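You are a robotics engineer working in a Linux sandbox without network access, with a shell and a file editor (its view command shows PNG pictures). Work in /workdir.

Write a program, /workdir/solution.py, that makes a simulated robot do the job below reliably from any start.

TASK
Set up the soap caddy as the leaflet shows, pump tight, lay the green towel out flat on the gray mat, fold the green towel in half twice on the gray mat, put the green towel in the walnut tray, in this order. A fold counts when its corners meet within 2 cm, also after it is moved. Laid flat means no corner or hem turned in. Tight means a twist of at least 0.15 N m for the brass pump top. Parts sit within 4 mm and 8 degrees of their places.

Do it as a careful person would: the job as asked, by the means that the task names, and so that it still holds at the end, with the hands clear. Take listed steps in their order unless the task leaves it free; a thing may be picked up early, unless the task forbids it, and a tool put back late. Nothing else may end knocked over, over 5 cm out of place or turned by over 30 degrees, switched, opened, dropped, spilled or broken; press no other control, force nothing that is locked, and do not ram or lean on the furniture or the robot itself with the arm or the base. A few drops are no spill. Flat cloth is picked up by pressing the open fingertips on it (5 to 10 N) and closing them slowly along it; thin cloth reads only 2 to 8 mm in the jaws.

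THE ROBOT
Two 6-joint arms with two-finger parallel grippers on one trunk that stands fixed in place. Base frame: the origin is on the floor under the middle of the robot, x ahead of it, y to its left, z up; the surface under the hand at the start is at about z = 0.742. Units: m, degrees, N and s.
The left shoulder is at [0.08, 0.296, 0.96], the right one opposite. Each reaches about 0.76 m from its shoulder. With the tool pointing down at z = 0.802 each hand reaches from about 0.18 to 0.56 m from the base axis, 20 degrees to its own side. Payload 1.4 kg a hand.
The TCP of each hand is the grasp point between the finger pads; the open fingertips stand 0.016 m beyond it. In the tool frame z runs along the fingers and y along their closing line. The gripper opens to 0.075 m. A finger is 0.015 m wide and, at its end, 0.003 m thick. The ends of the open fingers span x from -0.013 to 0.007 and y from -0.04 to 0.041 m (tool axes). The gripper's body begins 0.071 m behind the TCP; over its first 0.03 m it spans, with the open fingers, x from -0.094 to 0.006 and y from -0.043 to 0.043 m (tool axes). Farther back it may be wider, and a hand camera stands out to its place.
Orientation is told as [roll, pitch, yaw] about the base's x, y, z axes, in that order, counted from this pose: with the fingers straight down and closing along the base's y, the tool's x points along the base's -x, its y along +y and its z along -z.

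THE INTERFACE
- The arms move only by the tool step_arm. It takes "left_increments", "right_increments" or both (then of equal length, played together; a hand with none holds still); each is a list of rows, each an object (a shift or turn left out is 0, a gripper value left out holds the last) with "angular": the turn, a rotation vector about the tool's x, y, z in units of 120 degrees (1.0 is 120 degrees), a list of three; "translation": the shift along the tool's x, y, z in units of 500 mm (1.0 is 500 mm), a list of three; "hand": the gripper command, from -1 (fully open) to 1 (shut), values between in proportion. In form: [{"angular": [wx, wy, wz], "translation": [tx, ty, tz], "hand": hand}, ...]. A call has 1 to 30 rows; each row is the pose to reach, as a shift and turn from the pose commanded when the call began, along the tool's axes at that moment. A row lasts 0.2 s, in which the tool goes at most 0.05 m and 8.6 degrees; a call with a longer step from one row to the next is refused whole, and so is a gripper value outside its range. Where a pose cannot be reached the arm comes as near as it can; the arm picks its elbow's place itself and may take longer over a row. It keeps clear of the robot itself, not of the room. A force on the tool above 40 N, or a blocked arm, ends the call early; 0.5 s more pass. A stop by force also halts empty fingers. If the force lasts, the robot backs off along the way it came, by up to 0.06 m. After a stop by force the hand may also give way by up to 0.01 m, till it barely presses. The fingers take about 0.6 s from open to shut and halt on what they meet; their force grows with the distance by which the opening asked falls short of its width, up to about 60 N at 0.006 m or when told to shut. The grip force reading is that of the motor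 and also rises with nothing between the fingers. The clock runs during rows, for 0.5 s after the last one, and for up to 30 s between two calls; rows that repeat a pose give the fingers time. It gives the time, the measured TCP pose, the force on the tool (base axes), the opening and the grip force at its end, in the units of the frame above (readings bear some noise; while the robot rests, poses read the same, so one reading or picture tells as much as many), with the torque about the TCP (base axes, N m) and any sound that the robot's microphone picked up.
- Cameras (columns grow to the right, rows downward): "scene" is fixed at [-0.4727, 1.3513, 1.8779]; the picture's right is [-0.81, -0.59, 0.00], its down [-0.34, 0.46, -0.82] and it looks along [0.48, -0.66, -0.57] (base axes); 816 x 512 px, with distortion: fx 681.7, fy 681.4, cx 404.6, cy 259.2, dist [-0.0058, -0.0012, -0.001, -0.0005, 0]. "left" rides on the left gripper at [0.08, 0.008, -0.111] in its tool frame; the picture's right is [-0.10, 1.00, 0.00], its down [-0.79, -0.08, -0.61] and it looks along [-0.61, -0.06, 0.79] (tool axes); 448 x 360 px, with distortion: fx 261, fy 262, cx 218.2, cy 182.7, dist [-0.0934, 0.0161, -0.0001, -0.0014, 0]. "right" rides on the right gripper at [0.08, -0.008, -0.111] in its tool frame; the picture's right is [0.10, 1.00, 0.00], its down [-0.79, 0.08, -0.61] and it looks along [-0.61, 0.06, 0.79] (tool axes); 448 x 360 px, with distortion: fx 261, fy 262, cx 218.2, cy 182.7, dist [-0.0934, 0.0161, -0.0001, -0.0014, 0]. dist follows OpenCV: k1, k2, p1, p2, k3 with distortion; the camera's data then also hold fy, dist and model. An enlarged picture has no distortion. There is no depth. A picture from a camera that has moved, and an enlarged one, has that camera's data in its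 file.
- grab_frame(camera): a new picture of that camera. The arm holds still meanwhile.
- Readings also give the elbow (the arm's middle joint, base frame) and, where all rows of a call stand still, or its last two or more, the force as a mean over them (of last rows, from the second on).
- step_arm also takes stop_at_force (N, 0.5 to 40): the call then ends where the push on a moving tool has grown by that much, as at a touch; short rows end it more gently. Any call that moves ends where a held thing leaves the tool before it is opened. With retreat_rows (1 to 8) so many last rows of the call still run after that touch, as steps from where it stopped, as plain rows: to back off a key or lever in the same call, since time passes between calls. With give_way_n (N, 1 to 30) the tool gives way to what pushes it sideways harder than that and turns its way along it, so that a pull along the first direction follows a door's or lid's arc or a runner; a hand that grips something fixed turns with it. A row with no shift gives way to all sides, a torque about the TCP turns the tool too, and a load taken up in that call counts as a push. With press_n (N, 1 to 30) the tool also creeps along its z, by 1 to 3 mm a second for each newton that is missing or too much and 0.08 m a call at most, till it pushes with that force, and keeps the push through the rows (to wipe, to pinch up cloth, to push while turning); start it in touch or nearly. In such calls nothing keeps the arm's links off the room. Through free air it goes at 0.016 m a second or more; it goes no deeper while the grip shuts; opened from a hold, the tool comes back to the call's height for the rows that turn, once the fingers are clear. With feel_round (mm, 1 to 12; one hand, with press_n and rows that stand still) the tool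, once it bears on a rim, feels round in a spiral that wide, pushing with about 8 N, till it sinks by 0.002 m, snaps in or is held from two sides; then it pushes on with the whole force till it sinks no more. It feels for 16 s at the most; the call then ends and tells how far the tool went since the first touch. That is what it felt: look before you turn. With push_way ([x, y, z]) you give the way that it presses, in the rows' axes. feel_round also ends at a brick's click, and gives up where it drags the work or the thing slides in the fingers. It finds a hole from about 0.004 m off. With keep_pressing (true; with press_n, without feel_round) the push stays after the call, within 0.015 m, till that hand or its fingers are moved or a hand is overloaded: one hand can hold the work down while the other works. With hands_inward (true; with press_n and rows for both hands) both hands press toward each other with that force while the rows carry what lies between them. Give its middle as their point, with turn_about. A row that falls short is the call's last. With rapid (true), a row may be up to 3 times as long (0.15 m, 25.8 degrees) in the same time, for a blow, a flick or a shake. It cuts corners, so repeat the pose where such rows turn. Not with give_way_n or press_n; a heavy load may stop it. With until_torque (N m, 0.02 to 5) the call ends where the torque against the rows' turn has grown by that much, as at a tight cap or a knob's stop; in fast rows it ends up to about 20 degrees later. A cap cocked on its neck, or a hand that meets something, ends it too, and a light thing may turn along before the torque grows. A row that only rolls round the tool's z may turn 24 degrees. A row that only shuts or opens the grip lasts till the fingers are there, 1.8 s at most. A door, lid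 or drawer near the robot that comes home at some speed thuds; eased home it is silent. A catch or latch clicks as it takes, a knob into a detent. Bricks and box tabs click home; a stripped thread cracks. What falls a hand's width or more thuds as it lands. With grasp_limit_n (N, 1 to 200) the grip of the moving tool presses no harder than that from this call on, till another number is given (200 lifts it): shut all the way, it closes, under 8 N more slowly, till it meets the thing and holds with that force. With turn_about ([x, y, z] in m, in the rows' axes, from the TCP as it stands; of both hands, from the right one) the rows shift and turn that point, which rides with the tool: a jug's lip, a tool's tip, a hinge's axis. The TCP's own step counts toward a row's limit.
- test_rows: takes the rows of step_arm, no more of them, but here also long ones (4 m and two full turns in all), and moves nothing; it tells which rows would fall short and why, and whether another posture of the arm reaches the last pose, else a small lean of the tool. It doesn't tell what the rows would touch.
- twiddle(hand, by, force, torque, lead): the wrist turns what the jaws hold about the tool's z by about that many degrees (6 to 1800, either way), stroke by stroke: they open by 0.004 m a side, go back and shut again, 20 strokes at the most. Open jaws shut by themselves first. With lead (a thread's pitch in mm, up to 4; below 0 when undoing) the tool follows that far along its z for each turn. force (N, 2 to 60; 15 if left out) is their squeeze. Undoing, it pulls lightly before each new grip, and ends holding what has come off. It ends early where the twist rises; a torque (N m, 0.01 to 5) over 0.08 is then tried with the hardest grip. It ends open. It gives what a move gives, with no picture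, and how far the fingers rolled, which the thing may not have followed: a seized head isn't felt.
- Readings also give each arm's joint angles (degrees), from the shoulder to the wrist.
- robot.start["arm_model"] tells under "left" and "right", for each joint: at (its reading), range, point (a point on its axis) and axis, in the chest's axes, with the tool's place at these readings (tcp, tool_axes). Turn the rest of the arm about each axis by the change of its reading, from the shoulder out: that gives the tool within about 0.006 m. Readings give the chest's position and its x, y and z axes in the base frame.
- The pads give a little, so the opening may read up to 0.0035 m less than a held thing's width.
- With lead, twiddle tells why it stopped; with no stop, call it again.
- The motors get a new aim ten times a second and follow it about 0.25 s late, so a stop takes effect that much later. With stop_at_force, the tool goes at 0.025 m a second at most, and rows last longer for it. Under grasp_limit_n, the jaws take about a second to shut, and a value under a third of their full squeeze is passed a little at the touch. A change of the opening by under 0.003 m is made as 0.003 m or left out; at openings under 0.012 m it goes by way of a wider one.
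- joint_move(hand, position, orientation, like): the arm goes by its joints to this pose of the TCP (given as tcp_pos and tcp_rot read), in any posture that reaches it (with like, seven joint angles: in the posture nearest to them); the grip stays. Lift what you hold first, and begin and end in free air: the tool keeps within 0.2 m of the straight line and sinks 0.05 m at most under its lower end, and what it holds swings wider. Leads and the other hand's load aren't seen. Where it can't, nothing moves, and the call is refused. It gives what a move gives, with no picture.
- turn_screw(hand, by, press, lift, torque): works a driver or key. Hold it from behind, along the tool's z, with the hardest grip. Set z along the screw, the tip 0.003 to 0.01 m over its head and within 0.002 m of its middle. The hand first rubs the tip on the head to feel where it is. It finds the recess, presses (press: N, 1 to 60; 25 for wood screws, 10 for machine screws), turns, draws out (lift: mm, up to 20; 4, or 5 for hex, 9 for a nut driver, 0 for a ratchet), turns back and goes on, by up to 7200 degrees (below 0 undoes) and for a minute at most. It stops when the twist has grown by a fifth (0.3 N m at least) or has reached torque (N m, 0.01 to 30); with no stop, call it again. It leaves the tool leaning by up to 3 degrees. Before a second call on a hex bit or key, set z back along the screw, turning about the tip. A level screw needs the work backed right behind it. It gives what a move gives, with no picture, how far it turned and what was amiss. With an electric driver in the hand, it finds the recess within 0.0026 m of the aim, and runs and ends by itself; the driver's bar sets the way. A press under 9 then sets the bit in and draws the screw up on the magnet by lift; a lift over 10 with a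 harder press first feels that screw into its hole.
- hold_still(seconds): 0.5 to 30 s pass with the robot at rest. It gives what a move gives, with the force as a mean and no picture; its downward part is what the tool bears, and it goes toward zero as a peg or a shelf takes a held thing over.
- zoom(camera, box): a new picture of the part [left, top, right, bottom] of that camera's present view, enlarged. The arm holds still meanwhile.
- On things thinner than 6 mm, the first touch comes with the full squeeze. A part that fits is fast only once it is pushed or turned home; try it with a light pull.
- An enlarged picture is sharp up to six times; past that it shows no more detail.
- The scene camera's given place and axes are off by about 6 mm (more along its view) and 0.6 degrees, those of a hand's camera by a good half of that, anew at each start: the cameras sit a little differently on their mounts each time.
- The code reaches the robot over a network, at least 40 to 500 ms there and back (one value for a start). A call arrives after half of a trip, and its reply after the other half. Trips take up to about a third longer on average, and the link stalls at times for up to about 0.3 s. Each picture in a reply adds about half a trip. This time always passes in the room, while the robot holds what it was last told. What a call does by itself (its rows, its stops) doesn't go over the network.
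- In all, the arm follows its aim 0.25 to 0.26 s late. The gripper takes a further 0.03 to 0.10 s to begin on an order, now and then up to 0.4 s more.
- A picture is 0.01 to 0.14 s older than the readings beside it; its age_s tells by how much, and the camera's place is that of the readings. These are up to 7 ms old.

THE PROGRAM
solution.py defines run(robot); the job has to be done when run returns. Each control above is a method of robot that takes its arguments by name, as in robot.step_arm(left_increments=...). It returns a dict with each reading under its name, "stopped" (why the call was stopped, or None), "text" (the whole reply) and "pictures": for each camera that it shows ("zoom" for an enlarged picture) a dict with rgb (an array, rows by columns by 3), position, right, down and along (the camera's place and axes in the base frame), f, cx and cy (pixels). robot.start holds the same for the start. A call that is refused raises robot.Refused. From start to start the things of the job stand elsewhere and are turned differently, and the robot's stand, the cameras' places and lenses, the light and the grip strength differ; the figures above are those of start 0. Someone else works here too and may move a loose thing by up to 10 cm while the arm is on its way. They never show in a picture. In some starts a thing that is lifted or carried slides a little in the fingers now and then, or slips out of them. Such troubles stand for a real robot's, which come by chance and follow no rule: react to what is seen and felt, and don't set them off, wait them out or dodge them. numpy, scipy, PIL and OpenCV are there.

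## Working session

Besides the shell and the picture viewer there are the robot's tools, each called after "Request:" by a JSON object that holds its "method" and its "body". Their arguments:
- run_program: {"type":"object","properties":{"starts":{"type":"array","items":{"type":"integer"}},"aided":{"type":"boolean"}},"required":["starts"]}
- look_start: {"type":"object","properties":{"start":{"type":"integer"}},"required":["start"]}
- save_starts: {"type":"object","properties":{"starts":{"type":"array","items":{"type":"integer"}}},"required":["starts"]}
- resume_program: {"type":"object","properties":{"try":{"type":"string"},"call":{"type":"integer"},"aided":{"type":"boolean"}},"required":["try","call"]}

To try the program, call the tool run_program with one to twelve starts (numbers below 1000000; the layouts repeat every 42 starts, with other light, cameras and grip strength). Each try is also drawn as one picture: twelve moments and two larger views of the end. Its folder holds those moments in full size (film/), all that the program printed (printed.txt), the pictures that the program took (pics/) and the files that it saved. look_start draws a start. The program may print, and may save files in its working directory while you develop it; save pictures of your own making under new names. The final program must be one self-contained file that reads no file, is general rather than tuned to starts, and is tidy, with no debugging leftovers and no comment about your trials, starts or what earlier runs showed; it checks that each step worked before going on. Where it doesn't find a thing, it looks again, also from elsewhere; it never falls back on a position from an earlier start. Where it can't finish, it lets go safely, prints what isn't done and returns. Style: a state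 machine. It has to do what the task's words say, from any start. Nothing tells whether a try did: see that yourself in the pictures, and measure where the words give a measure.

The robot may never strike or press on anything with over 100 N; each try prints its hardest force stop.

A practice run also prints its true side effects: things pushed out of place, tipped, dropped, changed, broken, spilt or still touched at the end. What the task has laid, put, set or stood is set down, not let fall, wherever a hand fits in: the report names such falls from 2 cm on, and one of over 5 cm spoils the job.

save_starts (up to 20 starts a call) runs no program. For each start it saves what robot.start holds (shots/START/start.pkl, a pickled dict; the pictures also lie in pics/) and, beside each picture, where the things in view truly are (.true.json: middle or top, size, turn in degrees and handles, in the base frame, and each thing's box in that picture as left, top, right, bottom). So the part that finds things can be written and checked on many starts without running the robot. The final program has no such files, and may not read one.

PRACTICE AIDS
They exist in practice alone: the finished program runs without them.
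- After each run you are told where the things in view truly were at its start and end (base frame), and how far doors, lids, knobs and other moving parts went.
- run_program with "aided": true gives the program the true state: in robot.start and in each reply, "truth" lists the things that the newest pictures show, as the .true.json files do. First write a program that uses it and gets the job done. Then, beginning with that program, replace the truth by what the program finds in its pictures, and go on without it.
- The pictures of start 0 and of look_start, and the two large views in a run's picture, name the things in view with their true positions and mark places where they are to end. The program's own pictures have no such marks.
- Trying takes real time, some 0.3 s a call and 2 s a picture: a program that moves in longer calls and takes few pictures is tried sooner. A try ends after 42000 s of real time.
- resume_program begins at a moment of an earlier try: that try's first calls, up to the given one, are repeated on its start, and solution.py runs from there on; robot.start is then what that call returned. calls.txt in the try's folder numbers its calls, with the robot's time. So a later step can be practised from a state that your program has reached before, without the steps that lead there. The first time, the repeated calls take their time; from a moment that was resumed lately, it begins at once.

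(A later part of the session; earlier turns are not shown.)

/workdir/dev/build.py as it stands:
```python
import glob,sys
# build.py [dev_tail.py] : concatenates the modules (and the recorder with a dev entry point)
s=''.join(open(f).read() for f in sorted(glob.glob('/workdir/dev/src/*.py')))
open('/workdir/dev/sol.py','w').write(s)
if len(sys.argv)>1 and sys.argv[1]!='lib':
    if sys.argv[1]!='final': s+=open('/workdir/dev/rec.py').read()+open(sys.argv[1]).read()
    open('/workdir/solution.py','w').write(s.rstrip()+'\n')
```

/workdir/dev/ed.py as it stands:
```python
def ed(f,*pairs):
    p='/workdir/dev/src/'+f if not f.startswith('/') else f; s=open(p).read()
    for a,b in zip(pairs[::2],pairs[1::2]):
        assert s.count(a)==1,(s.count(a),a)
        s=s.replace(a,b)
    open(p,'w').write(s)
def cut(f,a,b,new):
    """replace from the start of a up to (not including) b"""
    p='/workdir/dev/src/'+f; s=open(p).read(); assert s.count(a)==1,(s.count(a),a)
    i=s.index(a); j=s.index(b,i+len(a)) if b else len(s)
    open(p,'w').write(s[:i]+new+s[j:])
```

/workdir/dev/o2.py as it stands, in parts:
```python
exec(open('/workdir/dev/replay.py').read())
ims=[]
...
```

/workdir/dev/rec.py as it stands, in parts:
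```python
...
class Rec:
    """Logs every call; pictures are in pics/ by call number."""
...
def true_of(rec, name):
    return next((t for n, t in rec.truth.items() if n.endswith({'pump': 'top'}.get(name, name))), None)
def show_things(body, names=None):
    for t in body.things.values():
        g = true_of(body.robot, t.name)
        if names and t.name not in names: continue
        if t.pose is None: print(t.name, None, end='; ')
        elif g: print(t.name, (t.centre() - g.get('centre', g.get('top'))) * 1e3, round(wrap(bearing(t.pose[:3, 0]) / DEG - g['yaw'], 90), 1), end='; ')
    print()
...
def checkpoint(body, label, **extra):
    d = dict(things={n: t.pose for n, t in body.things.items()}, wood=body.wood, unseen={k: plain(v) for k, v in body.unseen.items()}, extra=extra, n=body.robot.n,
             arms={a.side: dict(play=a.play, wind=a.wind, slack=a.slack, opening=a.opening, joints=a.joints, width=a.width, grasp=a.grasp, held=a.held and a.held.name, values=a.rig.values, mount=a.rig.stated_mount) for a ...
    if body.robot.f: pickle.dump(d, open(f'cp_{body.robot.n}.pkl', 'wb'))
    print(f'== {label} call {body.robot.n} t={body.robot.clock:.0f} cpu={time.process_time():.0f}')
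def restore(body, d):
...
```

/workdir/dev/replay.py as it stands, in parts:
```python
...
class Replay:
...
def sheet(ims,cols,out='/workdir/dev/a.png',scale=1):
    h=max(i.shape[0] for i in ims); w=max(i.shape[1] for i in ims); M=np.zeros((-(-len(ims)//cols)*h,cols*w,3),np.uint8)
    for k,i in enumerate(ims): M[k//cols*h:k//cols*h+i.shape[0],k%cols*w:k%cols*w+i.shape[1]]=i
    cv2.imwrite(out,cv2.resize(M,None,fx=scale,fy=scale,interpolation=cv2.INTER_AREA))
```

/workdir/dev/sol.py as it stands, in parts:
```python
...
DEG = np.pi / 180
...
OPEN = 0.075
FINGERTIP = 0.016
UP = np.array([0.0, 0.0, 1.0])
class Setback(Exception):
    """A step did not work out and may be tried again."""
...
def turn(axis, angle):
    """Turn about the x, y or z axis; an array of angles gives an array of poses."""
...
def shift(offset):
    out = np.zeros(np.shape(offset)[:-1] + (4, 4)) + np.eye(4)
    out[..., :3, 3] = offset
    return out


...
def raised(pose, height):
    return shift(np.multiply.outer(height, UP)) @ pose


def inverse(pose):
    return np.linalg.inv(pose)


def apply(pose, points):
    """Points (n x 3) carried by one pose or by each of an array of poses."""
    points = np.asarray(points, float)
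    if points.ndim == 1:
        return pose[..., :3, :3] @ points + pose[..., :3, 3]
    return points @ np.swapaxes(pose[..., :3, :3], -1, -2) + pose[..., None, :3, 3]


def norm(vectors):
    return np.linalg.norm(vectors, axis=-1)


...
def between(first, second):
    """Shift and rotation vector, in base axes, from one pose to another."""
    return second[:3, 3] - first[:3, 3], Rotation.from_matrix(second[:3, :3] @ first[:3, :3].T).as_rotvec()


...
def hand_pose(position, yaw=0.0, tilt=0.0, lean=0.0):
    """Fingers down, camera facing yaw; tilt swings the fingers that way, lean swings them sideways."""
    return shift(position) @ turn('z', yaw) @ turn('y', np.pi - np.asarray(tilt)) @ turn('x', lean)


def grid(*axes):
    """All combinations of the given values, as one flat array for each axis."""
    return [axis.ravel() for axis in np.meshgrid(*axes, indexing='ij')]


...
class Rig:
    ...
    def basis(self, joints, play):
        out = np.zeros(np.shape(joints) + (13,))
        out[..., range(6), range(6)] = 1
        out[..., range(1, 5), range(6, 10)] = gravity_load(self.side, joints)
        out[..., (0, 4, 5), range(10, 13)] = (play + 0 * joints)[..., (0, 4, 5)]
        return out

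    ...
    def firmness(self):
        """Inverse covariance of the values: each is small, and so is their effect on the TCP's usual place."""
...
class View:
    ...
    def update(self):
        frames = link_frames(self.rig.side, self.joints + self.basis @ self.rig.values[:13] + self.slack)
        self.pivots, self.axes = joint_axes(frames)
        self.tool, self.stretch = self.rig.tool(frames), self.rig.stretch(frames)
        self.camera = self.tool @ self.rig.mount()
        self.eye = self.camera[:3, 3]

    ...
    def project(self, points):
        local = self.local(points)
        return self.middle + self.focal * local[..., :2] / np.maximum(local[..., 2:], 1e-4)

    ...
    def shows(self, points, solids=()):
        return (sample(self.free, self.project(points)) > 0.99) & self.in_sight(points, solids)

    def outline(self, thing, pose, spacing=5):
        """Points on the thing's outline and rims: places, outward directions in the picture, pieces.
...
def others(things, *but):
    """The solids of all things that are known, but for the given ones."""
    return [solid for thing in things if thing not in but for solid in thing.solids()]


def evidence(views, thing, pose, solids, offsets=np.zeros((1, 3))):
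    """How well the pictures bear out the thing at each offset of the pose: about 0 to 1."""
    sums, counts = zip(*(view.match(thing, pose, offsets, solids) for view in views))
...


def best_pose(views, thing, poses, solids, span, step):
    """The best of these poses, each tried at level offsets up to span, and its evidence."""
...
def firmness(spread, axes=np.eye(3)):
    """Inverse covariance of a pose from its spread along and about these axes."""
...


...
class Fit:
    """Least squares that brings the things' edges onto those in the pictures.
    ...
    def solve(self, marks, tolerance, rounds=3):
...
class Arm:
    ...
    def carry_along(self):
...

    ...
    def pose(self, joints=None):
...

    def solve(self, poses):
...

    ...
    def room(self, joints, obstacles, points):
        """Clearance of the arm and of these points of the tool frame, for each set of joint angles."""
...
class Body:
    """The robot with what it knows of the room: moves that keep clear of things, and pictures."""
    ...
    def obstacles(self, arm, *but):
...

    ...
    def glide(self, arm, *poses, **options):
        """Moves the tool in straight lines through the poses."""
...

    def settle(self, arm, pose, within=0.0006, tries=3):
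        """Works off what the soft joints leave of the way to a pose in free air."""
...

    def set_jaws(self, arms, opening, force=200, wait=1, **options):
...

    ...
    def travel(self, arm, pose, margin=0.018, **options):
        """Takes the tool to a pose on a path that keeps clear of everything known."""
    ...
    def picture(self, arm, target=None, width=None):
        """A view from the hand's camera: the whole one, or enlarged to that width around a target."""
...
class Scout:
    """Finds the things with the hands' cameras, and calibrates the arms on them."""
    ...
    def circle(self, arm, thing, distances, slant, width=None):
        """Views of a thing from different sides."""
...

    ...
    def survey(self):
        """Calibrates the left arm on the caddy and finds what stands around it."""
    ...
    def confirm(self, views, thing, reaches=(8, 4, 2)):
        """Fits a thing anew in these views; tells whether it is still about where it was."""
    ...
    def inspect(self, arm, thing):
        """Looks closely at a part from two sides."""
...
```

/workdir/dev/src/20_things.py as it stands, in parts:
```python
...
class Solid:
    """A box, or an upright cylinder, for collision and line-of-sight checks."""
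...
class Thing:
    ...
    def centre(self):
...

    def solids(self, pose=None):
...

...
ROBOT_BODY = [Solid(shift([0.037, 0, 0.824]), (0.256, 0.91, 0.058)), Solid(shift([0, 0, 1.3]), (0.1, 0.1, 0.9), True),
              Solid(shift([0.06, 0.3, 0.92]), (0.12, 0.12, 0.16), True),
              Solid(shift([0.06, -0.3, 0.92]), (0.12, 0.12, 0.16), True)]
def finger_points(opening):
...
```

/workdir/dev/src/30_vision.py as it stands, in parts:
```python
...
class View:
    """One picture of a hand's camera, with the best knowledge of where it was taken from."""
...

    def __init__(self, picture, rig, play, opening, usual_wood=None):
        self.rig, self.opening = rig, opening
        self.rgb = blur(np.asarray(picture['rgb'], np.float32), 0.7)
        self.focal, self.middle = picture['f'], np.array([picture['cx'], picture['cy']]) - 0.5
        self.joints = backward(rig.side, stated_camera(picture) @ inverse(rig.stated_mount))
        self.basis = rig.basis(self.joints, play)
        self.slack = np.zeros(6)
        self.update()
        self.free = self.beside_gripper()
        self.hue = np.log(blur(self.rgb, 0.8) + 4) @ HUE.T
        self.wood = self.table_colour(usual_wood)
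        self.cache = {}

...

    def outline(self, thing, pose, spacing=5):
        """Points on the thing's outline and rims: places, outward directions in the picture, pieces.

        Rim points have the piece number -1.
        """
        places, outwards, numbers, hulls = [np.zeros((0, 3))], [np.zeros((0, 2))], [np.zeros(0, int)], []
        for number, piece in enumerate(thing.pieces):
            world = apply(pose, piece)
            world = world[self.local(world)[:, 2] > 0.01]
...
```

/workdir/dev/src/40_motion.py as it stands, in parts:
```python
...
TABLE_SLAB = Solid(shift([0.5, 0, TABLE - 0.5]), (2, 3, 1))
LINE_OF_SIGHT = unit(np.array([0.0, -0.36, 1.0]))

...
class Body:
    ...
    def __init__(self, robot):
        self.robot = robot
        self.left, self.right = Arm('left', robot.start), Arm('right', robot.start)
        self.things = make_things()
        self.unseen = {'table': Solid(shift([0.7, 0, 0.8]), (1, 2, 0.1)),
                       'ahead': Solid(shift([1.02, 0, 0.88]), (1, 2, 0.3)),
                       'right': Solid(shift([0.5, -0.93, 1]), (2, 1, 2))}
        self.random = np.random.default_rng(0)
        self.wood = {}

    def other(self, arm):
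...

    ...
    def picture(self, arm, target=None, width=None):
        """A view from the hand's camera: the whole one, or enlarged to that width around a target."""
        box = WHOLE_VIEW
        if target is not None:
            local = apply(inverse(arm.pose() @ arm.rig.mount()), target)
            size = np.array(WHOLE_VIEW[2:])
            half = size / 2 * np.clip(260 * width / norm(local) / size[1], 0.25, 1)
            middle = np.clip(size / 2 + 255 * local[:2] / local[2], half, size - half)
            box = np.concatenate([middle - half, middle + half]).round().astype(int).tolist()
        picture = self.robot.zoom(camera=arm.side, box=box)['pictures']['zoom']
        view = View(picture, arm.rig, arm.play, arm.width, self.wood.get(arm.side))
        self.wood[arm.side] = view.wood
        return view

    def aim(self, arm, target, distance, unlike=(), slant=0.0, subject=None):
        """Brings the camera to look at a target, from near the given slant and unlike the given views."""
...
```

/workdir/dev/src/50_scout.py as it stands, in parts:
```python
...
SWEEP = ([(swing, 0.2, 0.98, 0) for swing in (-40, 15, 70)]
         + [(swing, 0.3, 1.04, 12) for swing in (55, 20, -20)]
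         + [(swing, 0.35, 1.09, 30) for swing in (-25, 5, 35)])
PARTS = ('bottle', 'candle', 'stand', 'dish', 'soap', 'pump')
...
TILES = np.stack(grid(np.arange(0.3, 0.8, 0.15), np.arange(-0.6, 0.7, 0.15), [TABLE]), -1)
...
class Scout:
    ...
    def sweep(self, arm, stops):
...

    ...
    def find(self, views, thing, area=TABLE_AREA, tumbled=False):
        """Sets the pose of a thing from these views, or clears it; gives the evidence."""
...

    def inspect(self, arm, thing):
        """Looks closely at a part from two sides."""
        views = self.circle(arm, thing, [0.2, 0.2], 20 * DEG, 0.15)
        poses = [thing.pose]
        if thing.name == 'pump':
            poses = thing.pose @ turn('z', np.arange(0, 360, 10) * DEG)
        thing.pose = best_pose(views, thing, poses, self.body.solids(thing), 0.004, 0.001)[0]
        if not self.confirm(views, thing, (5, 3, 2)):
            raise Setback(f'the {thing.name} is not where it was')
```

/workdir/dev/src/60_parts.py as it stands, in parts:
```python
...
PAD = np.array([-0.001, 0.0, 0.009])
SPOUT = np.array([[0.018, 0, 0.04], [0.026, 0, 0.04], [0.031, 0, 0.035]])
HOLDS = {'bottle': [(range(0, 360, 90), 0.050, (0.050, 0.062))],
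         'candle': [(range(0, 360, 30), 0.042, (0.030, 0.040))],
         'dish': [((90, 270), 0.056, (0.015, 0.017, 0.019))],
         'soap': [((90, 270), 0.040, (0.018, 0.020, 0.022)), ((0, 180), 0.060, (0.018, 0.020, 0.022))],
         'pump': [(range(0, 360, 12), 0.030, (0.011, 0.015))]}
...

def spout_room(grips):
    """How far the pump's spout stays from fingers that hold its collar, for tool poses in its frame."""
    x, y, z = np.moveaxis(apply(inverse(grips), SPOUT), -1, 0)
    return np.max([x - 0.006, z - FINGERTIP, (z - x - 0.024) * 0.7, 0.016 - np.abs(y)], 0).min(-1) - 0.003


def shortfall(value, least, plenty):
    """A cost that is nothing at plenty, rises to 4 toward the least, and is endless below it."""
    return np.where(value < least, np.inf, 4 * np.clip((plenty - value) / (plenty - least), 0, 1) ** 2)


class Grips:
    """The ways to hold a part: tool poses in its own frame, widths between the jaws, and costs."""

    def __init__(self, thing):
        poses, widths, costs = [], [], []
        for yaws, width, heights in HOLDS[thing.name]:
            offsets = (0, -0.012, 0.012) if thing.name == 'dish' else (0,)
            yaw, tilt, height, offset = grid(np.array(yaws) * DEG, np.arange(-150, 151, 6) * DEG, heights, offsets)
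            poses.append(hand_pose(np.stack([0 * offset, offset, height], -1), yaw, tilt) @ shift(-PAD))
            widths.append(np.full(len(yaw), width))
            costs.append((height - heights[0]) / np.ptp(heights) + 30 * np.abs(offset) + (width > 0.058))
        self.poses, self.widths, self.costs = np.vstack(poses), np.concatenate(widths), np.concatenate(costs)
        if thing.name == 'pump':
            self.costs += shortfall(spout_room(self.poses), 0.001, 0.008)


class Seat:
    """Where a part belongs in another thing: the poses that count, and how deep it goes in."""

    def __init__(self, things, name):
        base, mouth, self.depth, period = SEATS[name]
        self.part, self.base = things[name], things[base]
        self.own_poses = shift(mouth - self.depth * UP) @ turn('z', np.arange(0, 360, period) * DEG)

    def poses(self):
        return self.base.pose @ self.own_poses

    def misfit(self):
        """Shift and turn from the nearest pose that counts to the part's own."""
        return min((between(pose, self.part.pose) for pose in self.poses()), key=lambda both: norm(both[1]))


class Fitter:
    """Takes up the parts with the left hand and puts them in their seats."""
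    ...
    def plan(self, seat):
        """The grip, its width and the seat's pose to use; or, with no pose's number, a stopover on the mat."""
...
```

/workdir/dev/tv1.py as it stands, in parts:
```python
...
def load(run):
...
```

View /workdir/dev/a.png

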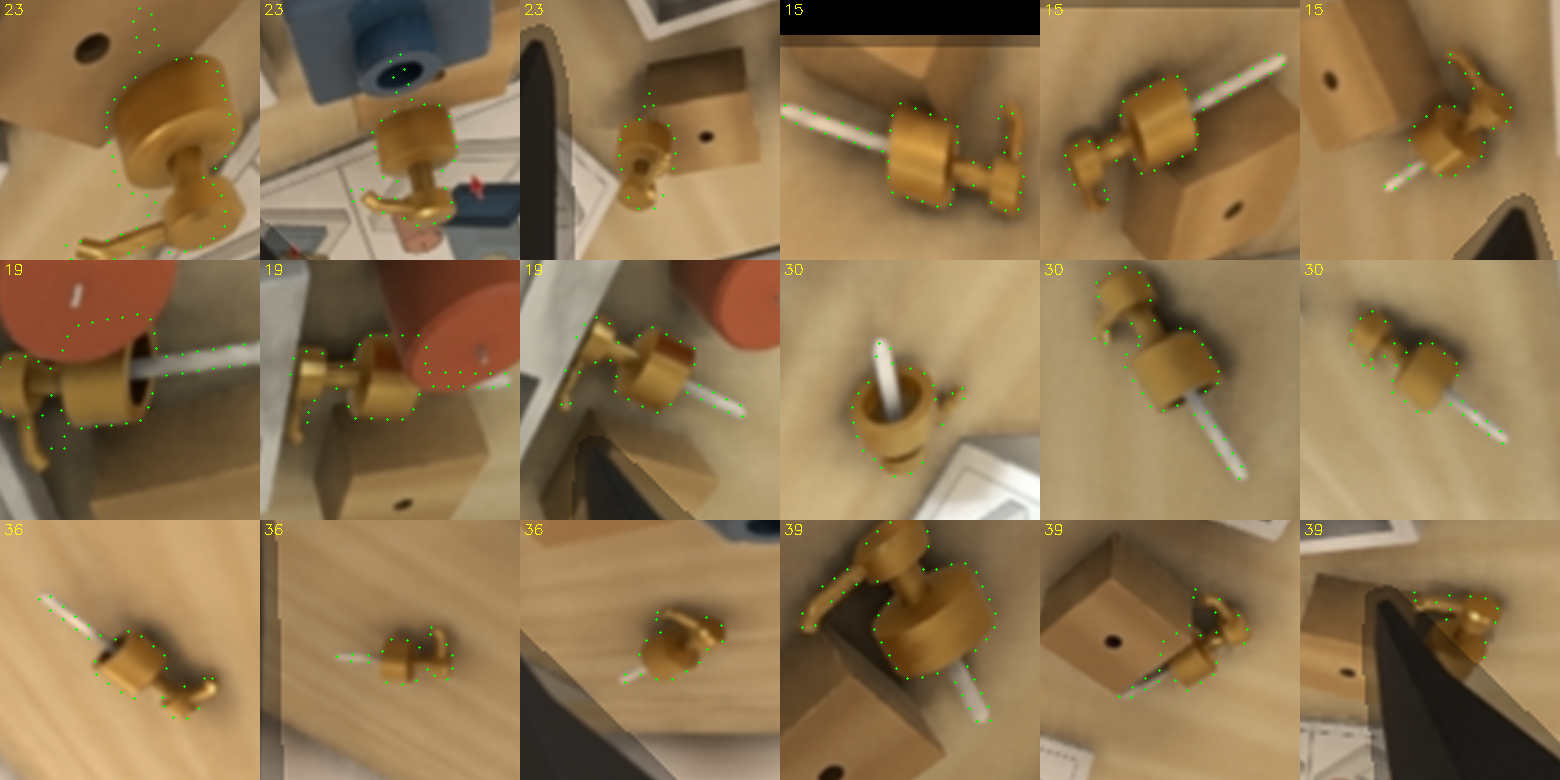

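```bash
cd /workdir/dev; python - <<'E'
from ed import *
cut('60_parts.py','def spout_room','def shortfall','''def spout_room(grips, widths):
    """How far the pump's spout stays from the fingers, for tool poses in the pump's frame."""
    x, y, z = np.moveaxis(apply(inverse(grips), SPOUT), -1, 0)
    inside = np.asarray(widths)[..., None] / 2 + 0.001 - np.abs(y)
    return np.max([x - 0.006, z - FINGERTIP, (z - x - 0.024) * 0.7, inside], 0).min(-1) - 0.003


''')
cut('60_parts.py','class Grips','class Seat','''class Grips:
    """The ways to hold a part: tool poses in its own frame, widths between the jaws, and costs.

    The pump's collar can also be taken by its two ends, which serves to fetch it from a tight place.
    """

    def __init__(self, thing):
        kinds = []
        for yaws, width, heights in HOLDS[thing.name]:
            offsets = (0, -0.012, 0.012) if thing.name == 'dish' else (0,)
            yaw, tilt, height, offset = grid(np.array(yaws) * DEG, np.arange(-150, 151, 6) * DEG, heights, offsets)
            poses = hand_pose(np.stack([0 * offset, offset, height], -1), yaw, tilt) @ shift(-PAD)
            costs = (height - heights[0]) / np.ptp(heights) + 30 * np.abs(offset) + (width > 0.058)
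            kinds.append((poses, np.full(len(poses), width), costs))
        if thing.name == 'pump':
            ends = np.array([hand_pose(0.01 * UP, np.arange(0, 360, 10) * DEG, 0, way * np.pi / 2) for way in (-1, 1)])
            kinds.append((np.vstack(ends) @ shift([0, 0, -FINGERTIP - 0.005]), np.full(72, 0.02), np.full(72, 2.0)))
        self.poses, self.widths, self.costs = (np.concatenate(column) for column in zip(*kinds))
        if thing.name == 'pump':
            self.costs += shortfall(spout_room(self.poses, self.widths), 0.001, 0.008)


''')
s=open('src/60_parts.py').read().rstrip()+'''

    def take(self, thing, grip, width):
        body, arm = self.body, self.arm
        descent = arm.solve(raised(thing.pose @ grip, np.array([0.004, 0.025])))
        rooms = {extra: arm.room(descent, body.obstacles(arm, thing), finger_points(width + extra)).min()
                 for extra in np.arange(0.008, min(0.031 if width > 0.025 else 0.011, OPEN - width), 0.002)}
        arm.opening = width + max(rooms, key=lambda extra: min(extra / 2, rooms[extra]) + extra / 100)
        body.travel(arm, raised(thing.pose @ grip, 0.06))
        for height in (0.035, 0.0):
            if not self.scout.confirm([body.picture(arm, thing.centre(), 0.16)], thing):
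                raise Setback(f'the {thing.name} has moved')
            goal = raised(thing.pose @ grip, height)
            if not body.glide(arm, goal, pace=0.01):
                raise Setback(f'the hand met something over the {thing.name}')
            body.settle(arm, goal, 0.001, 2)
        body.set_jaws([arm], 0.0, self.SQUEEZE)
        print('grip', arm.width, np.concatenate(between(arm.pose(), goal)) * 1e3)  # DEV
        if not -0.005 < arm.width - width < 0.003:
            raise Setback(f'the jaws missed the {thing.name}')
        arm.held, arm.grasp = thing, inverse(grip)
        arm.grasp[[0, 2], 3] += apply(inverse(arm.pose()), goal[:3, 3])[[0, 2]]
        body.glide(arm, raised(goal, 0.03), pace=0.01)
        self.sight()

    def sight(self, *landmarks):
        """Takes a picture to see how the part sits in the jaws and, by the landmarks, where the hand is."""
        arm, thing, scenery = self.arm, self.arm.held, self.scout.scenery
        if arm.width < 0.012:
            raise Setback(f'the {thing.name} slipped out of the jaws')
        if landmarks:
            view = self.body.picture(arm)
            view.slack = arm.slack
            view.update()
            Fit([view], {}, landmarks, scenery).run((6, 3, 2))
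            arm.slack = view.slack
            print(' landmarks', round(evidence([view], landmarks[0], landmarks[0].pose, self.body.solids(landmarks[0]))[0], 2), arm.slack * 1e3, end='')  # DEV
        view = self.body.picture(arm, thing.centre(), 0.13)
        view.slack = arm.slack
        view.update()
        arm.carry_along()
        held = firmness([0.002, 0.0007, 0.002, 0.015, 0.06, 0.015], view.tool[:3, :3])
        Fit([view], {thing: held}, (), scenery, known_cameras=True).run((10, 5, 3, 2))
        print(' in hand', round(evidence([view], thing, thing.pose, self.body.solids(thing))[0], 2), np.concatenate(between(arm.grasp, inverse(view.tool) @ thing.pose)) * 1e3)  # DEV
        arm.grasp = inverse(view.tool) @ thing.pose

    def lower(self, goal, depth, landmarks):
        """Sets the held part down at a pose, the last of the way going straight into a hollow that deep."""
        body, arm = self.body, self.arm

        def tool(height):
            return raised(goal, height) @ inverse(arm.grasp)

        body.travel(arm, tool(depth + 0.025), pace=0.03, twist=7 * DEG)
        for height in (depth + 0.01, depth + 0.004):
            self.sight(*landmarks)
            body.glide(arm, tool(height), pace=0.008)
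            body.settle(arm, tool(height))
        print(' above', np.concatenate(between(tool(0), arm.pose())) * 1e3)  # DEV
        body.glide(arm, tool(-0.002), pace=0.004)
        print(' down', np.concatenate(between(tool(0), arm.pose())) * 1e3)  # DEV
        self.sight(*landmarks)
        print(' seen', np.concatenate(between(goal, arm.held.pose)) * 1e3)  # DEV

    def let_go(self):
        body, arm = self.body, self.arm
        arm.held = None
        body.set_jaws([arm], min(OPEN, arm.width + 0.01))
        body.glide(arm, raised(arm.pose(), 0.06), pace=0.015)

    def place(self, name):
        seat = Seat(self.things, name)
        for _ in range(3):
            self.scout.inspect(self.arm, seat.part)
            grip, width, number, stopover = self.plan(seat)
            self.take(seat.part, grip, width)
            if stopover is None:
                self.lower(seat.poses()[number], seat.depth, list({self.things['caddy'], seat.base}))
                return self.let_go()
            self.lower(stopover, 0.0, [])
            self.let_go()


'''
open('src/60_parts.py','w').write(s)
E
cat > t_parts.py <<'E'
def run(robot):
    rec=Rec(robot); b=Body(rec); s=Scout(b); f=Fitter(b,s)
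    s.survey(); show_things(b,['caddy']); checkpoint(b,'survey')
    for n in ('bottle','pump'):
        f.place(n); checkpoint(b,n)
    s.inspect(b.left,b.things['pump']); show_things(b,['caddy','bottle','pump']); print(b.things['pump'].pose[:3,3]*1e3,true_of(rec,'pump'))
E
python - <<'E'
s=open('/workdir/dev/build.py').read()
s=s.replace("    if sys.argv[1]!='final': s+=","    if sys.argv[1]=='final': s=''.join(l for l in s.splitlines(True) if not l.rstrip().endswith('# DEV'))\n    else: s+=")
open('/workdir/dev/build.py','w').write(s)
E
python build.py t_parts.py; export OMP_NUM_THREADS=1; for i in 5 15 19 22 26 36 37 39; do python o3.py $i $((i+1)) | grep pump; done
```

```text
FAIL no way to take the pump
FAIL no way to take the pump
plan pump 6.1 2.3 None [50. 42. 94. 41. 23. 55.] [ -6.  16. 139.   4.  11.  -3.]
plan pump 5.0 2.1 None [15. 68. 45. 58. 12.  6.] [-37.  34. 108.  24.  -7. -74.]
plan pump 5.5 2.2 None [ 17.  30. 121.  -3.   5.  30.] [-33.  21. 135.  -3.  18.  52.]
plan pump 7.4 3.5 None [ 13.  76.  37.  26.  -3. -20.] [-18.  24. 138. -15.  25.  15.]
plan pump 8.7 5.7 None [ -7.  62.  71.  65. -27.  35.] [-61.  61.  71.  62. -29.  42.]
FAIL no way to take the pump
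```

Request:
{"method": "run_program", "body": {"starts": [0], "aided": true}}

```text
start 0: the program crashed; ended at 71 s after 39 calls; force stops 0; side effects: none; picture: runs/014_start0/film.png
truly, at the start (base frame, m): square soap bottle middle [0.246, 0.501, 0.785], turned -20.0 degrees; votive candle middle [0.324, 0.486, 0.765], turned -176.0 degrees; soap dish middle [0.208, 0.345, 0.749], turned -14.0 degrees; guest soap middle [0.222, 0.265, 0.751], turned 6.0 degrees; brass pump top middle [0.443, 0.532, 0.755], turned -149.0 degrees; green towel middle [0.533, -0.331, 0.759], its own corners [[0.515, -0.233, 0.743], [0.481, -0.344, 0.743], [0.479, -0.415, 0.763], [0.588, -0.232, 0.743]], 34% lying open; gray mat top [0.355, 0.005, 0.742], turned -90.0 degrees; walnut tray top [0.293, -0.38, 0.746], turned -101.0 degrees; marble soap caddy middle [0.35, 0.31, 0.751], turned -90.0 degrees; pump stand middle [0.399, 0.433, 0.76], turned -90.0 degrees; soap caddy leaflet middle [0.685, 0.189, 0.873], turned -96.0 degrees; walnut tray middle [0.293, -0.38, 0.751], turned -101.0 degrees
truly, at the end (base frame, m): square soap bottle middle [0.295, 0.546, 0.785], turned -19.0 degrees; votive candle middle [0.324, 0.486, 0.765], turned -176.0 degrees; soap dish middle [0.208, 0.345, 0.749], turned -14.0 degrees; guest soap middle [0.222, 0.265, 0.751], turned 6.0 degrees; brass pump top middle [0.443, 0.532, 0.755], turned -149.0 degrees; green towel middle [0.533, -0.331, 0.759], its own corners [[0.515, -0.233, 0.743], [0.481, -0.344, 0.743], [0.479, -0.415, 0.763], [0.588, -0.232, 0.743]], 34% lying open; gray mat top [0.355, 0.005, 0.742], turned -90.0 degrees; walnut tray top [0.293, -0.38, 0.746], turned -101.0 degrees; pump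 stand middle [0.399, 0.433, 0.76], turned -90.0 degrees; walnut tray middle [0.293, -0.38, 0.751], turned -101.0 degrees; marble soap caddy middle [0.35, 0.31, 0.751], turned -90.0 degrees
caddy [ 0.4 -0.1 -0.1] 0.2; 
== survey call 35 t=44 cpu=27
confirm bottle 0.01 [-0.1 -0.4 -0.  -0.   0.1  4.2]
Traceback (most recent call last):
  File "solution.py", line 1541, in run
    f.place(n); checkpoint(b,n)
    ~~~~~~~^^^
  File "solution.py", line 1468, in place
    self.scout.inspect(self.arm, seat.part)
    ~~~~~~~~~~~~~~~~~~^^^^^^^^^^^^^^^^^^^^^
  File "solution.py", line 1286, in inspect
    raise Setback(f'the {thing.name} is not where it was')
<run_path>.Setback: the bottle is not where it was
```

```bash
cd /workdir/dev; python - <<'E'
from ed import *
cut('50_scout.py','    def inspect(',None,'''    def is_gone(self, views, thing):
        """Whether these views show the thing's place, and show it empty."""
        solids = self.body.solids(thing) + ROBOT_BODY
        shown = [view for view in views if norm(view.eye - thing.centre()) < 0.45
                 and view.shows(view.outline(thing, thing.pose)[0], solids).mean() > 0.6]
        return bool(shown) and best_pose(shown, thing, [thing.pose], solids, 0.004, 0.001)[1] < 0.25

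    def search(self, arm, thing, views):
        """Finds a thing that is not where it was: in these views, else from higher up, else all over the table."""
        self.body.unseen['table'] = OVER_THE_TABLE
        last = TILES.mean(0) if thing.pose is None else thing.centre()
        thing.pose, views = None, list(views)
        for distance in (0.3, 0.36):
            self.body.aim(arm, last, distance, views[-1:])
            views.append(self.body.picture(arm))
        if self.find(views, thing, tumbled=True) < 0.45:
            views += self.sweep(arm, SWEEP)
            if self.find(views, thing, tumbled=True) < 0.25:
                raise Setback(f'the {thing.name} was not found')
        del self.body.unseen['table']

    def inspect(self, arm, thing):
        """Looks closely at a part from two sides, and checks that what stands around it is still there."""
        views = []
        for _ in range(4):
            if thing.pose is None:
                self.search(arm, thing, views)
            views, closer = [], []
            for _ in range(2):
                self.body.aim(arm, thing.centre(), 0.21, views, 20 * DEG, thing)
                views.append(self.body.picture(arm))
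                closer.append(self.body.picture(arm, thing.centre(), 0.14))
            turns = np.arange(0, 360 if thing.name == 'pump' else 1, 10) * DEG
            thing.pose = best_pose(closer, thing, thing.pose @ turn('z', turns), self.body.solids(thing), 0.006, 0.001)[0]
            there = self.confirm(closer, thing, (5, 3, 2))
            around = [self.things[name] for name in ('caddy',) + PARTS if name != thing.name]
            gone = [other for other in around if other.pose is None or self.is_gone(views, other)]
            for lost in gone + ([] if there else [thing]):
                print('lost', lost.name)  # DEV
                self.search(arm, lost, views)
            if there:
                return closer
        raise Setback(f'the {thing.name} could not be made out')


''')
ed('40_motion.py',"{'table': Solid(shift([0.7, 0, 0.8]), (1, 2, 0.1)),\n                       'ahead'","{'table': OVER_THE_TABLE, 'ahead'",'LINE_OF_SIGHT = ',"OVER_THE_TABLE = Solid(shift([0.7, 0, 0.345]), (1, 2, 1))\nLINE_OF_SIGHT = ")
E
cat >> rec.py <<'E'
def run(robot):
    rec = Rec(robot)
    try: main(rec)
    except Exception as e:
        tb = traceback.extract_tb(e.__traceback__)
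        print('EXC', repr(e)[:300], [(f.name, f.lineno) for f in tb[2:]])
def resumed(rec, path):
    d = pickle.load(open('/workdir/runs/' + path, 'rb')); rec.n = d['n']
    rec.start = pickle.load(open('/workdir/shots/0/start.pkl', 'rb'))
    b = Body(rec); b.extra = restore(b, d)
    return b
E
sed -i 's/^def run(robot):/def main(rec):/; s/rec=Rec(robot); //' t_parts.py; python build.py t_parts.py
```

```text
(no output)
```

Request:
{"method": "run_program", "body": {"starts": [0], "aided": true}}

```text
start 0: the program ran to its end; ended at 165 s after 131 calls; force stops 0; side effects: none; picture: runs/015_start0/film.png
truly, at the start (base frame, m): square soap bottle middle [0.246, 0.501, 0.785], turned -20.0 degrees; votive candle middle [0.324, 0.486, 0.765], turned -176.0 degrees; soap dish middle [0.208, 0.345, 0.749], turned -14.0 degrees; guest soap middle [0.222, 0.265, 0.751], turned 6.0 degrees; brass pump top middle [0.443, 0.532, 0.755], turned -149.0 degrees; green towel middle [0.533, -0.331, 0.759], its own corners [[0.515, -0.233, 0.743], [0.481, -0.344, 0.743], [0.479, -0.415, 0.763], [0.588, -0.232, 0.743]], 34% lying open; gray mat top [0.355, 0.005, 0.742], turned -90.0 degrees; walnut tray top [0.293, -0.38, 0.746], turned -101.0 degrees; marble soap caddy middle [0.35, 0.31, 0.751], turned -90.0 degrees; pump stand middle [0.399, 0.433, 0.76], turned -90.0 degrees; soap caddy leaflet middle [0.685, 0.189, 0.873], turned -96.0 degrees; walnut tray middle [0.293, -0.38, 0.751], turned -101.0 degrees
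truly, at the end (base frame, m): square soap bottle middle [0.383, 0.344, 0.793], turned -90.0 degrees; votive candle middle [0.324, 0.486, 0.765], turned -176.0 degrees; soap dish middle [0.208, 0.345, 0.749], turned -14.0 degrees; guest soap middle [0.222, 0.265, 0.751], turned 6.0 degrees; brass pump top middle [0.376, 0.348, 0.842], turned 178.0 degrees; green towel middle [0.533, -0.331, 0.759], its own corners [[0.515, -0.233, 0.743], [0.481, -0.344, 0.743], [0.479, -0.415, 0.763], [0.588, -0.232, 0.743]], 34% lying open; gray mat top [0.355, 0.005, 0.742], turned -90.0 degrees; walnut tray top [0.293, -0.38, 0.746], turned -101.0 degrees; walnut tray middle [0.293, -0.38, 0.751], turned -101.0 degrees; pump stand middle [0.399, 0.433, 0.76], turned -90.0 degrees; marble soap caddy middle [0.35, 0.31, 0.751], turned -90.0 degrees
caddy [ 0.1 -0.3 -0.1] 0.2; 
== survey call 35 t=44 cpu=25
confirm bottle 0.56 [ -0.1  -0.    0.1  -0.    0.3 -25. ]
plan bottle 0.0 0.0 0 [ 51.9  23.6 120.5  35.2   1.1 -18.8] [  7.6  31.4 106.   42.1   1.1   5.5]
confirm bottle 0.62 [ 1.5 -0.2  0.   0.  -0.1 22.7]
confirm bottle 0.61 [0.4 0.1 0.1 0.1 0.  1.3]
grip 0.0498 [ 0.8 -0.6  0.7 -2.7  0.5  1.3]
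 in hand 0.35 [-0.1 -0.4 -0.3  2.3  4.4 -5.3]
 landmarks 0.82 [-2.3  1.6  0.7 -2.4  0.9 -0.5] in hand 0.35 [  0.6   1.6  -0.5 -19.8   0.4  -1.3]
 landmarks 0.81 [-2.9  1.9  0.7 -2.7  0.5  0.3] in hand 0.38 [ 0.4  0.6 -1.1 -2.2 -7.9  5.4]
 above [ 0.3 -0.8 19.8 -1.2  0.4 -4.5]
 down [ 0.3  0.4  0.4 -1.4 -3.  -0.3]
 landmarks 0.8 [-2.7  0.7  0.1 -2.   0.2  0.8] in hand 0.45 [ -3.8  -1.7   1.3   6.5 -26.8  -7. ]
 seen [  4.4  -0.7  -0.3  -7.5 -31.    7.4]
== bottle call 68 t=98 cpu=27
confirm pump 0.64 [ 0.3  0.   2.1  3.  -5.6 -7.2]
solution.py:1282: RuntimeWarning: Mean of empty slice.
  and view.shows(view.outline(thing, thing.pose)[0], solids).mean() > 0.6]
  ret = ret.dtype.type(ret / rcount)
plan pump 3.1 2.1 18 [ 45.7  56.1  78.1  52.7  48.3 110.4] [-17.8  48.6  94.4  69.7 -43.1  43.3]
confirm pump 0.6 [  0.7  -0.3  -0.4 -36.2 -17.    5. ]
confirm pump 0.45 [ 1.2 -2.1  0.2 -3.  21.  -8.6]
grip 0.0292 [ 1.4  0.9  2.2 -3.2 -3.8  5.6]
 in hand 0.38 [  0.2  -0.2  -0.5  -0.4 -22.8   2. ]
 landmarks 0.1 [ 0.4  0.1 -0.3 -1.4 -0.3 -0.5] in hand 0.4 [ 1.5 -0.  -1.9 14.7 17.7  1.8]
 landmarks 0.0 [-1.2  0.3  0.1 -0.7  1.   0. ] in hand 0.41 [ -1.2  -0.4   1.    4.3 -20.6   8.5]
 above [-1.7  1.1 43.2  1.3  4.8 -4.6]
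 down [ 0.1  0.6  3.2  4.1  3.5 -1.1]
 landmarks 0.02 [ 0.2  0.2 -0.2 -1.   0.9 -0.7] in hand 0.42 [  3.1  -0.2   2.8  -8.2 115.2  -5. ]
 seen [ -1.    4.6   4.4 118.4  18.1   0.7]
== pump call 103 t=137 cpu=31
confirm pump 0.28 [-0.5  0.6 -0.3 41.6 28.3 14.9]
lost pump
EXC Setback('the pump was not found') [('inspect', 1317), ('search', 1296)]
```

```bash
cd /workdir/dev; cat >> rec.py <<'E'
_fitrun = Fit.run
def _logged_fit(s, *a):
    _fitrun(s, *a)
    if len(s.views) <= 2 and s.things and os.getcwd().startswith('/workdir/runs'):
        with open('fits.pkl', 'ab') as f:
            for v in s.views:
                P = [v.outline(t, t.pose)[0] for t in s.things]
                pickle.dump((getattr(v, 'n', 0), [v.project(p[v.shows(p, others(s.scenery, t))]) for p, t in zip(P, s.things)], v.tool, v.camera, v.opening, {t.name: t.pose for t in s.scenery}), f)
Fit.run = _logged_fit
E
cat > fits.py <<'E'
# fits.py run first last [cols scale]: pictures of these calls with the last fit drawn in
exec(open('/workdir/dev/replay.py').read())
R=Replay(sys.argv[1]); F={}
try:
    f=open(R.dir+'/fits.pkl','rb')
    while True: e=pickle.load(f); F[e[0]]=e
except (EOFError,FileNotFoundError): pass
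ims=[]
for n,p in R.files.items():
    if int(sys.argv[2])<=n<=int(sys.argv[3]):
        im=cv2.imread(p)
        for u in (np.vstack(F[n][1]) if n in F else []): cv2.circle(im,tuple(np.round(u).astype(int).tolist()),1,(0,255,0),-1)
        cv2.putText(im,str(n),(3,14),0,.5,(0,255,255),1); ims.append(im)
sheet(ims,int(sys.argv[4]) if len(sys.argv)>4 else 4,scale=float(sys.argv[5]) if len(sys.argv)>5 else .8)
E
python - <<'E'
exec(open('/workdir/dev/replay.py').read())
R=Replay('015_start0'); print(list(R.files))
ims=[cv2.putText(cv2.imread(p),str(n),(3,14),0,.5,(0,255,255),1) for n,p in R.files.items() if 49<=n<=66 or 84<=n<=107]
sheet(ims,5,scale=.7)
E
```

```text
[3, 5, 7, 9, 11, 13, 15, 17, 19, 21, 23, 25, 27, 29, 31, 33, 35, 37, 38, 40, 41, 43, 46, 50, 52, 53, 58, 59, 65, 66, 70, 71, 73, 74, 76, 80, 85, 87, 88, 93, 94, 100, 101, 105, 106, 108, 109, 111, 113, 115, 117, 119, 121, 123, 125, 127, 129, 131]
```

View /workdir/dev/a.png

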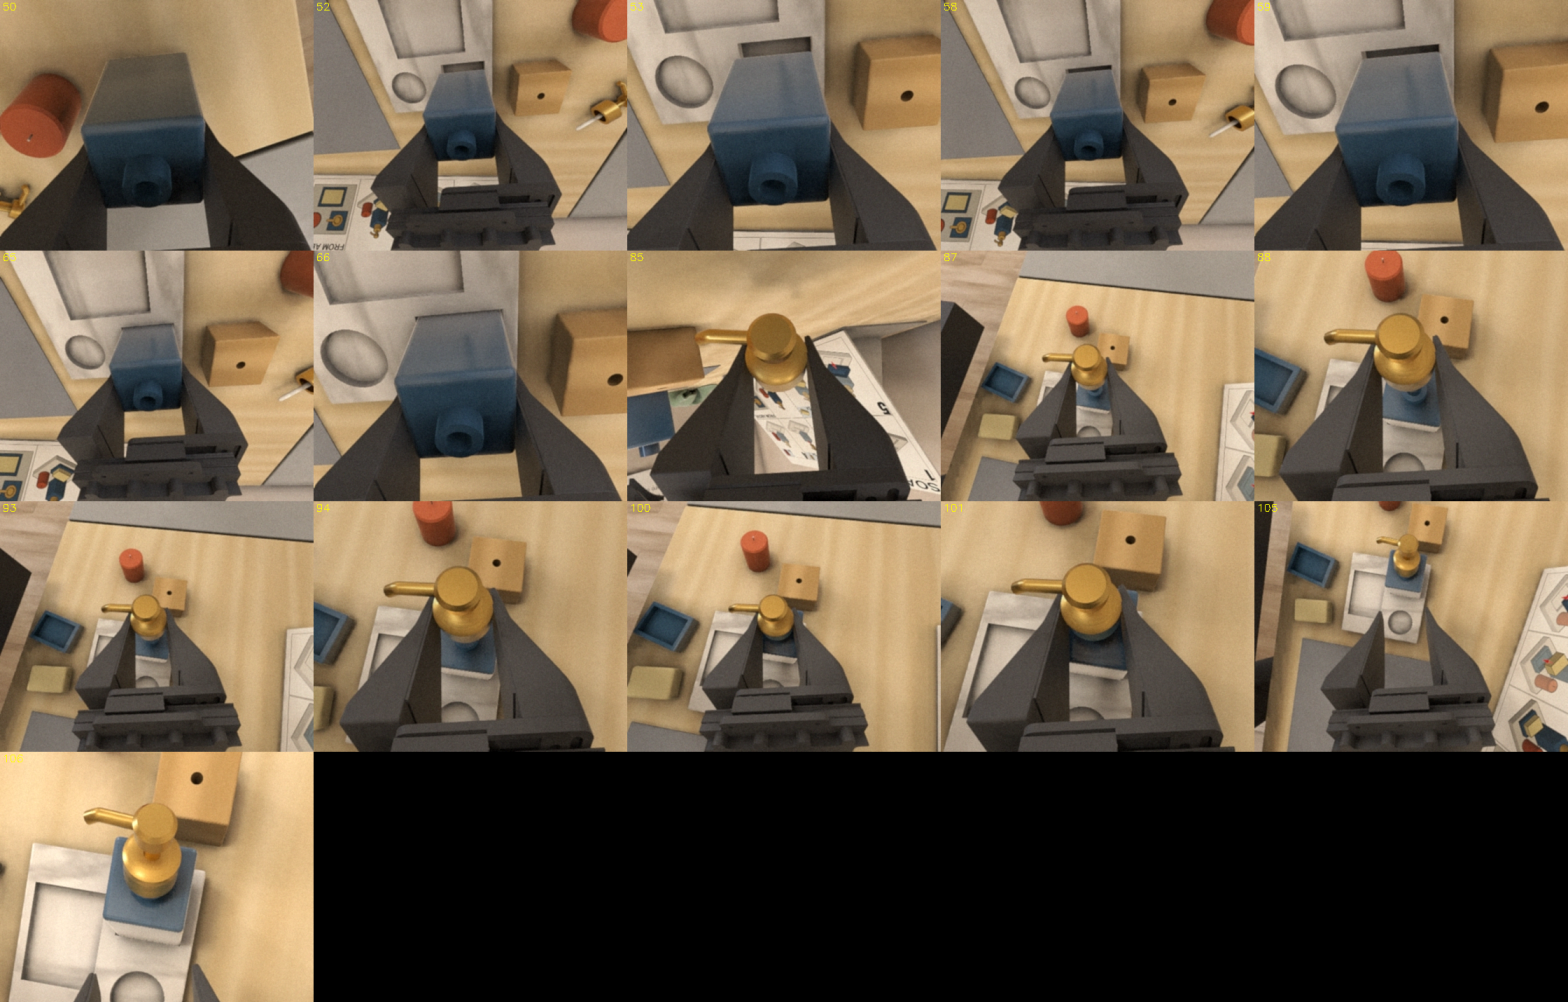

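```bash
cd /workdir/dev; python - <<'E'
from ed import *
ed('50_scout.py',"view.shows(view.outline(thing, thing.pose)[0], solids).mean() > 0.6]","view.share_of(thing, solids) > 0.6]")
ed('30_vision.py','''    def outline(self''','''    def share_of(self, thing, solids):
        """How much of the thing's outline this view shows."""
        seen = self.shows(self.outline(thing, thing.pose)[0], solids)
        return seen.sum() / (len(seen) + 1)

    def outline(self''')
cut('60_parts.py','    def sight(','    def let_go','''    def take_bearings(self):
        """Corrects where the hand is taken to be, by the things that stand around."""
        arm = self.arm
        landmarks = [thing for thing in self.scout.scenery
                     if thing.pose is not None and thing is not arm.held and thing.name != 'leaflet']
        view = self.body.picture(arm)
        caddy = self.things['caddy']
        loose = {thing: firmness([0.001, 0.001, 0.0001, 0.001, 0.001, 0.01]) for thing in landmarks if thing is not caddy}
        poses = {thing: thing.pose for thing in loose}
        Fit([view], loose, [caddy], self.scout.scenery).run((6, 3, 2))
        for thing, pose in poses.items():
            thing.pose = pose
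        arm.slack = view.slack
        arm.carry_along()
        print(' bearings', round(evidence([view], caddy, caddy.pose, self.body.solids(caddy))[0], 2), arm.slack * 1e3, end='')  # DEV

    def check_hold(self):
        """Looks how the part sits in the jaws."""
        arm, thing = self.arm, self.arm.held
        if arm.width < 0.012:
            raise Setback(f'the {thing.name} slipped out of the jaws')
        view = self.body.picture(arm, thing.centre(), 0.12)
        held = firmness([0.002, 0.0005, 0.002, 0.01, 0.06, 0.01], view.tool[:3, :3])
        Fit([view], {thing: held}, (), self.scout.scenery, known_cameras=True).run((10, 5, 3, 2))
        print(' in hand', round(evidence([view], thing, thing.pose, self.body.solids(thing))[0], 2), np.concatenate(between(arm.grasp, inverse(view.tool) @ thing.pose)) * 1e3)  # DEV
        arm.grasp = inverse(view.tool) @ thing.pose

    def lower(self, goal, depth):
        """Sets the held part down at a pose, the last of the way going straight into a hollow that deep."""
        body, arm = self.body, self.arm

        def tool(height):
            return raised(goal, height) @ inverse(arm.grasp)

        if arm.held.name == 'pump' and depth:
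            body.travel(arm, shift(-0.05 * tool(0)[:3, 2] * [1, 1, 0]) @ tool(depth + 0.015), pace=0.03)
            self.take_bearings()
        else:
            body.travel(arm, tool(depth + 0.025), pace=0.03)
        for height in (depth + 0.012, min(depth, 0.01) + 0.005 if arm.held.name == 'pump' else depth + 0.004):
            self.take_bearings()
            self.check_hold()
            body.glide(arm, tool(height), pace=0.01)
            body.settle(arm, tool(height))
        print(' above', np.concatenate(between(tool(0), arm.pose())) * 1e3)  # DEV
        body.glide(arm, tool(-0.002), pace=0.004)
        print(' down', np.concatenate(between(tool(0), arm.pose())) * 1e3)  # DEV

''')
ed('60_parts.py',"seat.depth, list({self.things['caddy'], seat.base}))\n                return self.let_go()","seat.depth)\n                self.let_go()\n                seat.part.pose = seat.poses()[number]\n                return","self.lower(stopover, 0.0, [])","self.lower(stopover, 0.0)")
ed('30_vision.py',"def __init__(self, picture, rig, play, opening, usual_wood=None):\n        self.rig, self.opening = rig, opening","def __init__(self, picture, arm, usual_wood=None):\n        rig = arm.rig\n        self.rig, self.opening = rig, arm.width","rig.basis(self.joints, play)\n        self.slack = np.zeros(6)","rig.basis(self.joints, arm.play)\n        self.slack = arm.slack")
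ed('40_motion.py',"View(picture, arm.rig, arm.play, arm.width, self.wood","View(picture, arm, self.wood")
E
cat > t_a.py <<'E'
def pt(rec,b,tag):
    b.picture(b.left); g=true_of(rec,'pump'); c=true_of(rec,'caddy'); r=b.reply
    print(tag,rec.n,g['centre'],g['yaw'],g['tilt'],'caddy',c['centre'][:2],c['yaw'],'tcp',b.left.pose()[:3,3]*1e3,'F',r['left_contact_force'],'M',r['left_wrist_torque'])
def main(rec):
    b=resumed(rec,'015_start0/cp_68.pkl'); s=Scout(b); f=Fitter(b,s); arm=b.left
    b.things['bottle'].pose=Seat(b.things,'bottle').poses()[0]
    seat=Seat(b.things,'pump'); s.inspect(arm,seat.part)
    grip,width,number,_=f.plan(seat); f.take(seat.part,grip,width)
    f.lower(seat.poses()[number],seat.depth); pt(rec,b,'down')
    b.glide(arm,raised(arm.pose(),-.006),pace=.003); pt(rec,b,'more')
    f.let_go(); pt(rec,b,'free')
    seat.part.pose=seat.poses()[number]
    V=s.circle(arm,seat.part,[.18]*3,55*DEG,.13)
    p=seat.part; T=b.things
    p.pose=best_pose(V,p,np.vstack([raised(p.pose,z)@turn('z',np.arange(-20,21,10)*DEG) for z in np.arange(-.008,.006,.002)]),[],.002,.001)[0]
    Fit(V,{p:firmness([.01]*3+[.1]*3)},[T['bottle'],T['caddy']],s.scenery).run((6,4,2)); print('pump in bottle',np.concatenate(between(T['bottle'].pose,p.pose))*1e3,evidence(V,p,p.pose,[]))
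    pt(rec,b,'end'); checkpoint(b,'on')
E
python build.py t_a.py
```

```text
(no output)
```

Request:
{"method": "resume_program", "body": {"try": "015_start0", "call": 68, "aided": true}}

```text
start 0: the program ran to its end; ended at 117 s after 16 calls; force stops 0; side effects: soap pump is still touched; picture: runs/016_start0/film.png
truly, at the start (base frame, m): square soap bottle middle [0.246, 0.501, 0.785], turned -20.0 degrees; votive candle middle [0.324, 0.486, 0.765], turned -176.0 degrees; soap dish middle [0.208, 0.345, 0.749], turned -14.0 degrees; guest soap middle [0.222, 0.265, 0.751], turned 6.0 degrees; brass pump top middle [0.443, 0.532, 0.755], turned -149.0 degrees; green towel middle [0.533, -0.331, 0.759], its own corners [[0.515, -0.233, 0.743], [0.481, -0.344, 0.743], [0.479, -0.415, 0.763], [0.588, -0.232, 0.743]], 34% lying open; gray mat top [0.355, 0.005, 0.742], turned -90.0 degrees; walnut tray top [0.293, -0.38, 0.746], turned -101.0 degrees; marble soap caddy middle [0.35, 0.31, 0.751], turned -90.0 degrees; pump stand middle [0.399, 0.433, 0.76], turned -90.0 degrees; soap caddy leaflet middle [0.685, 0.189, 0.873], turned -96.0 degrees; walnut tray middle [0.293, -0.38, 0.751], turned -101.0 degrees
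truly, at the end (base frame, m): square soap bottle middle [0.383, 0.344, 0.793], turned -90.0 degrees; votive candle middle [0.324, 0.486, 0.765], turned -176.0 degrees; soap dish middle [0.208, 0.345, 0.749], turned -14.0 degrees; guest soap middle [0.222, 0.265, 0.751], turned 6.0 degrees; brass pump top middle [0.442, 0.532, 0.78], turned -148.0 degrees; green towel middle [0.533, -0.331, 0.759], its own corners [[0.515, -0.233, 0.743], [0.481, -0.344, 0.743], [0.479, -0.415, 0.763], [0.588, -0.232, 0.743]], 34% lying open; gray mat top [0.355, 0.005, 0.742], turned -90.0 degrees; walnut tray top [0.293, -0.38, 0.746], turned -101.0 degrees; pump stand middle [0.399, 0.433, 0.76], turned -90.0 degrees; marble soap caddy middle [0.35, 0.31, 0.751], turned -90.0 degrees; walnut tray middle [0.293, -0.38, 0.751], turned -101.0 degrees; soap caddy leaflet middle [0.685, 0.189, 0.873], turned -96.0 degrees
confirm pump 0.61 [ -0.1   0.4   1.6  18.9 -27.2  -1. ]
plan pump 2.8 1.8 12 [ 45.5  58.2  73.6  57.3  47.4 110.6] [-19.2  45.5 100.6  64.  -45.7  49.4]
confirm pump 0.68 [  1.4  -3.1  -0.3 -58.9  -7.8  -1.3]
confirm pump 0.6 [-1.   0.4  0.3 16.  23.8 -5.1]
grip 0.0291 [-1.8 -1.7 -2.7 -9.2  5.2  6.7]
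EXC AttributeError("'Fitter' object has no attribute 'sight'") [('take', 1458)]
```

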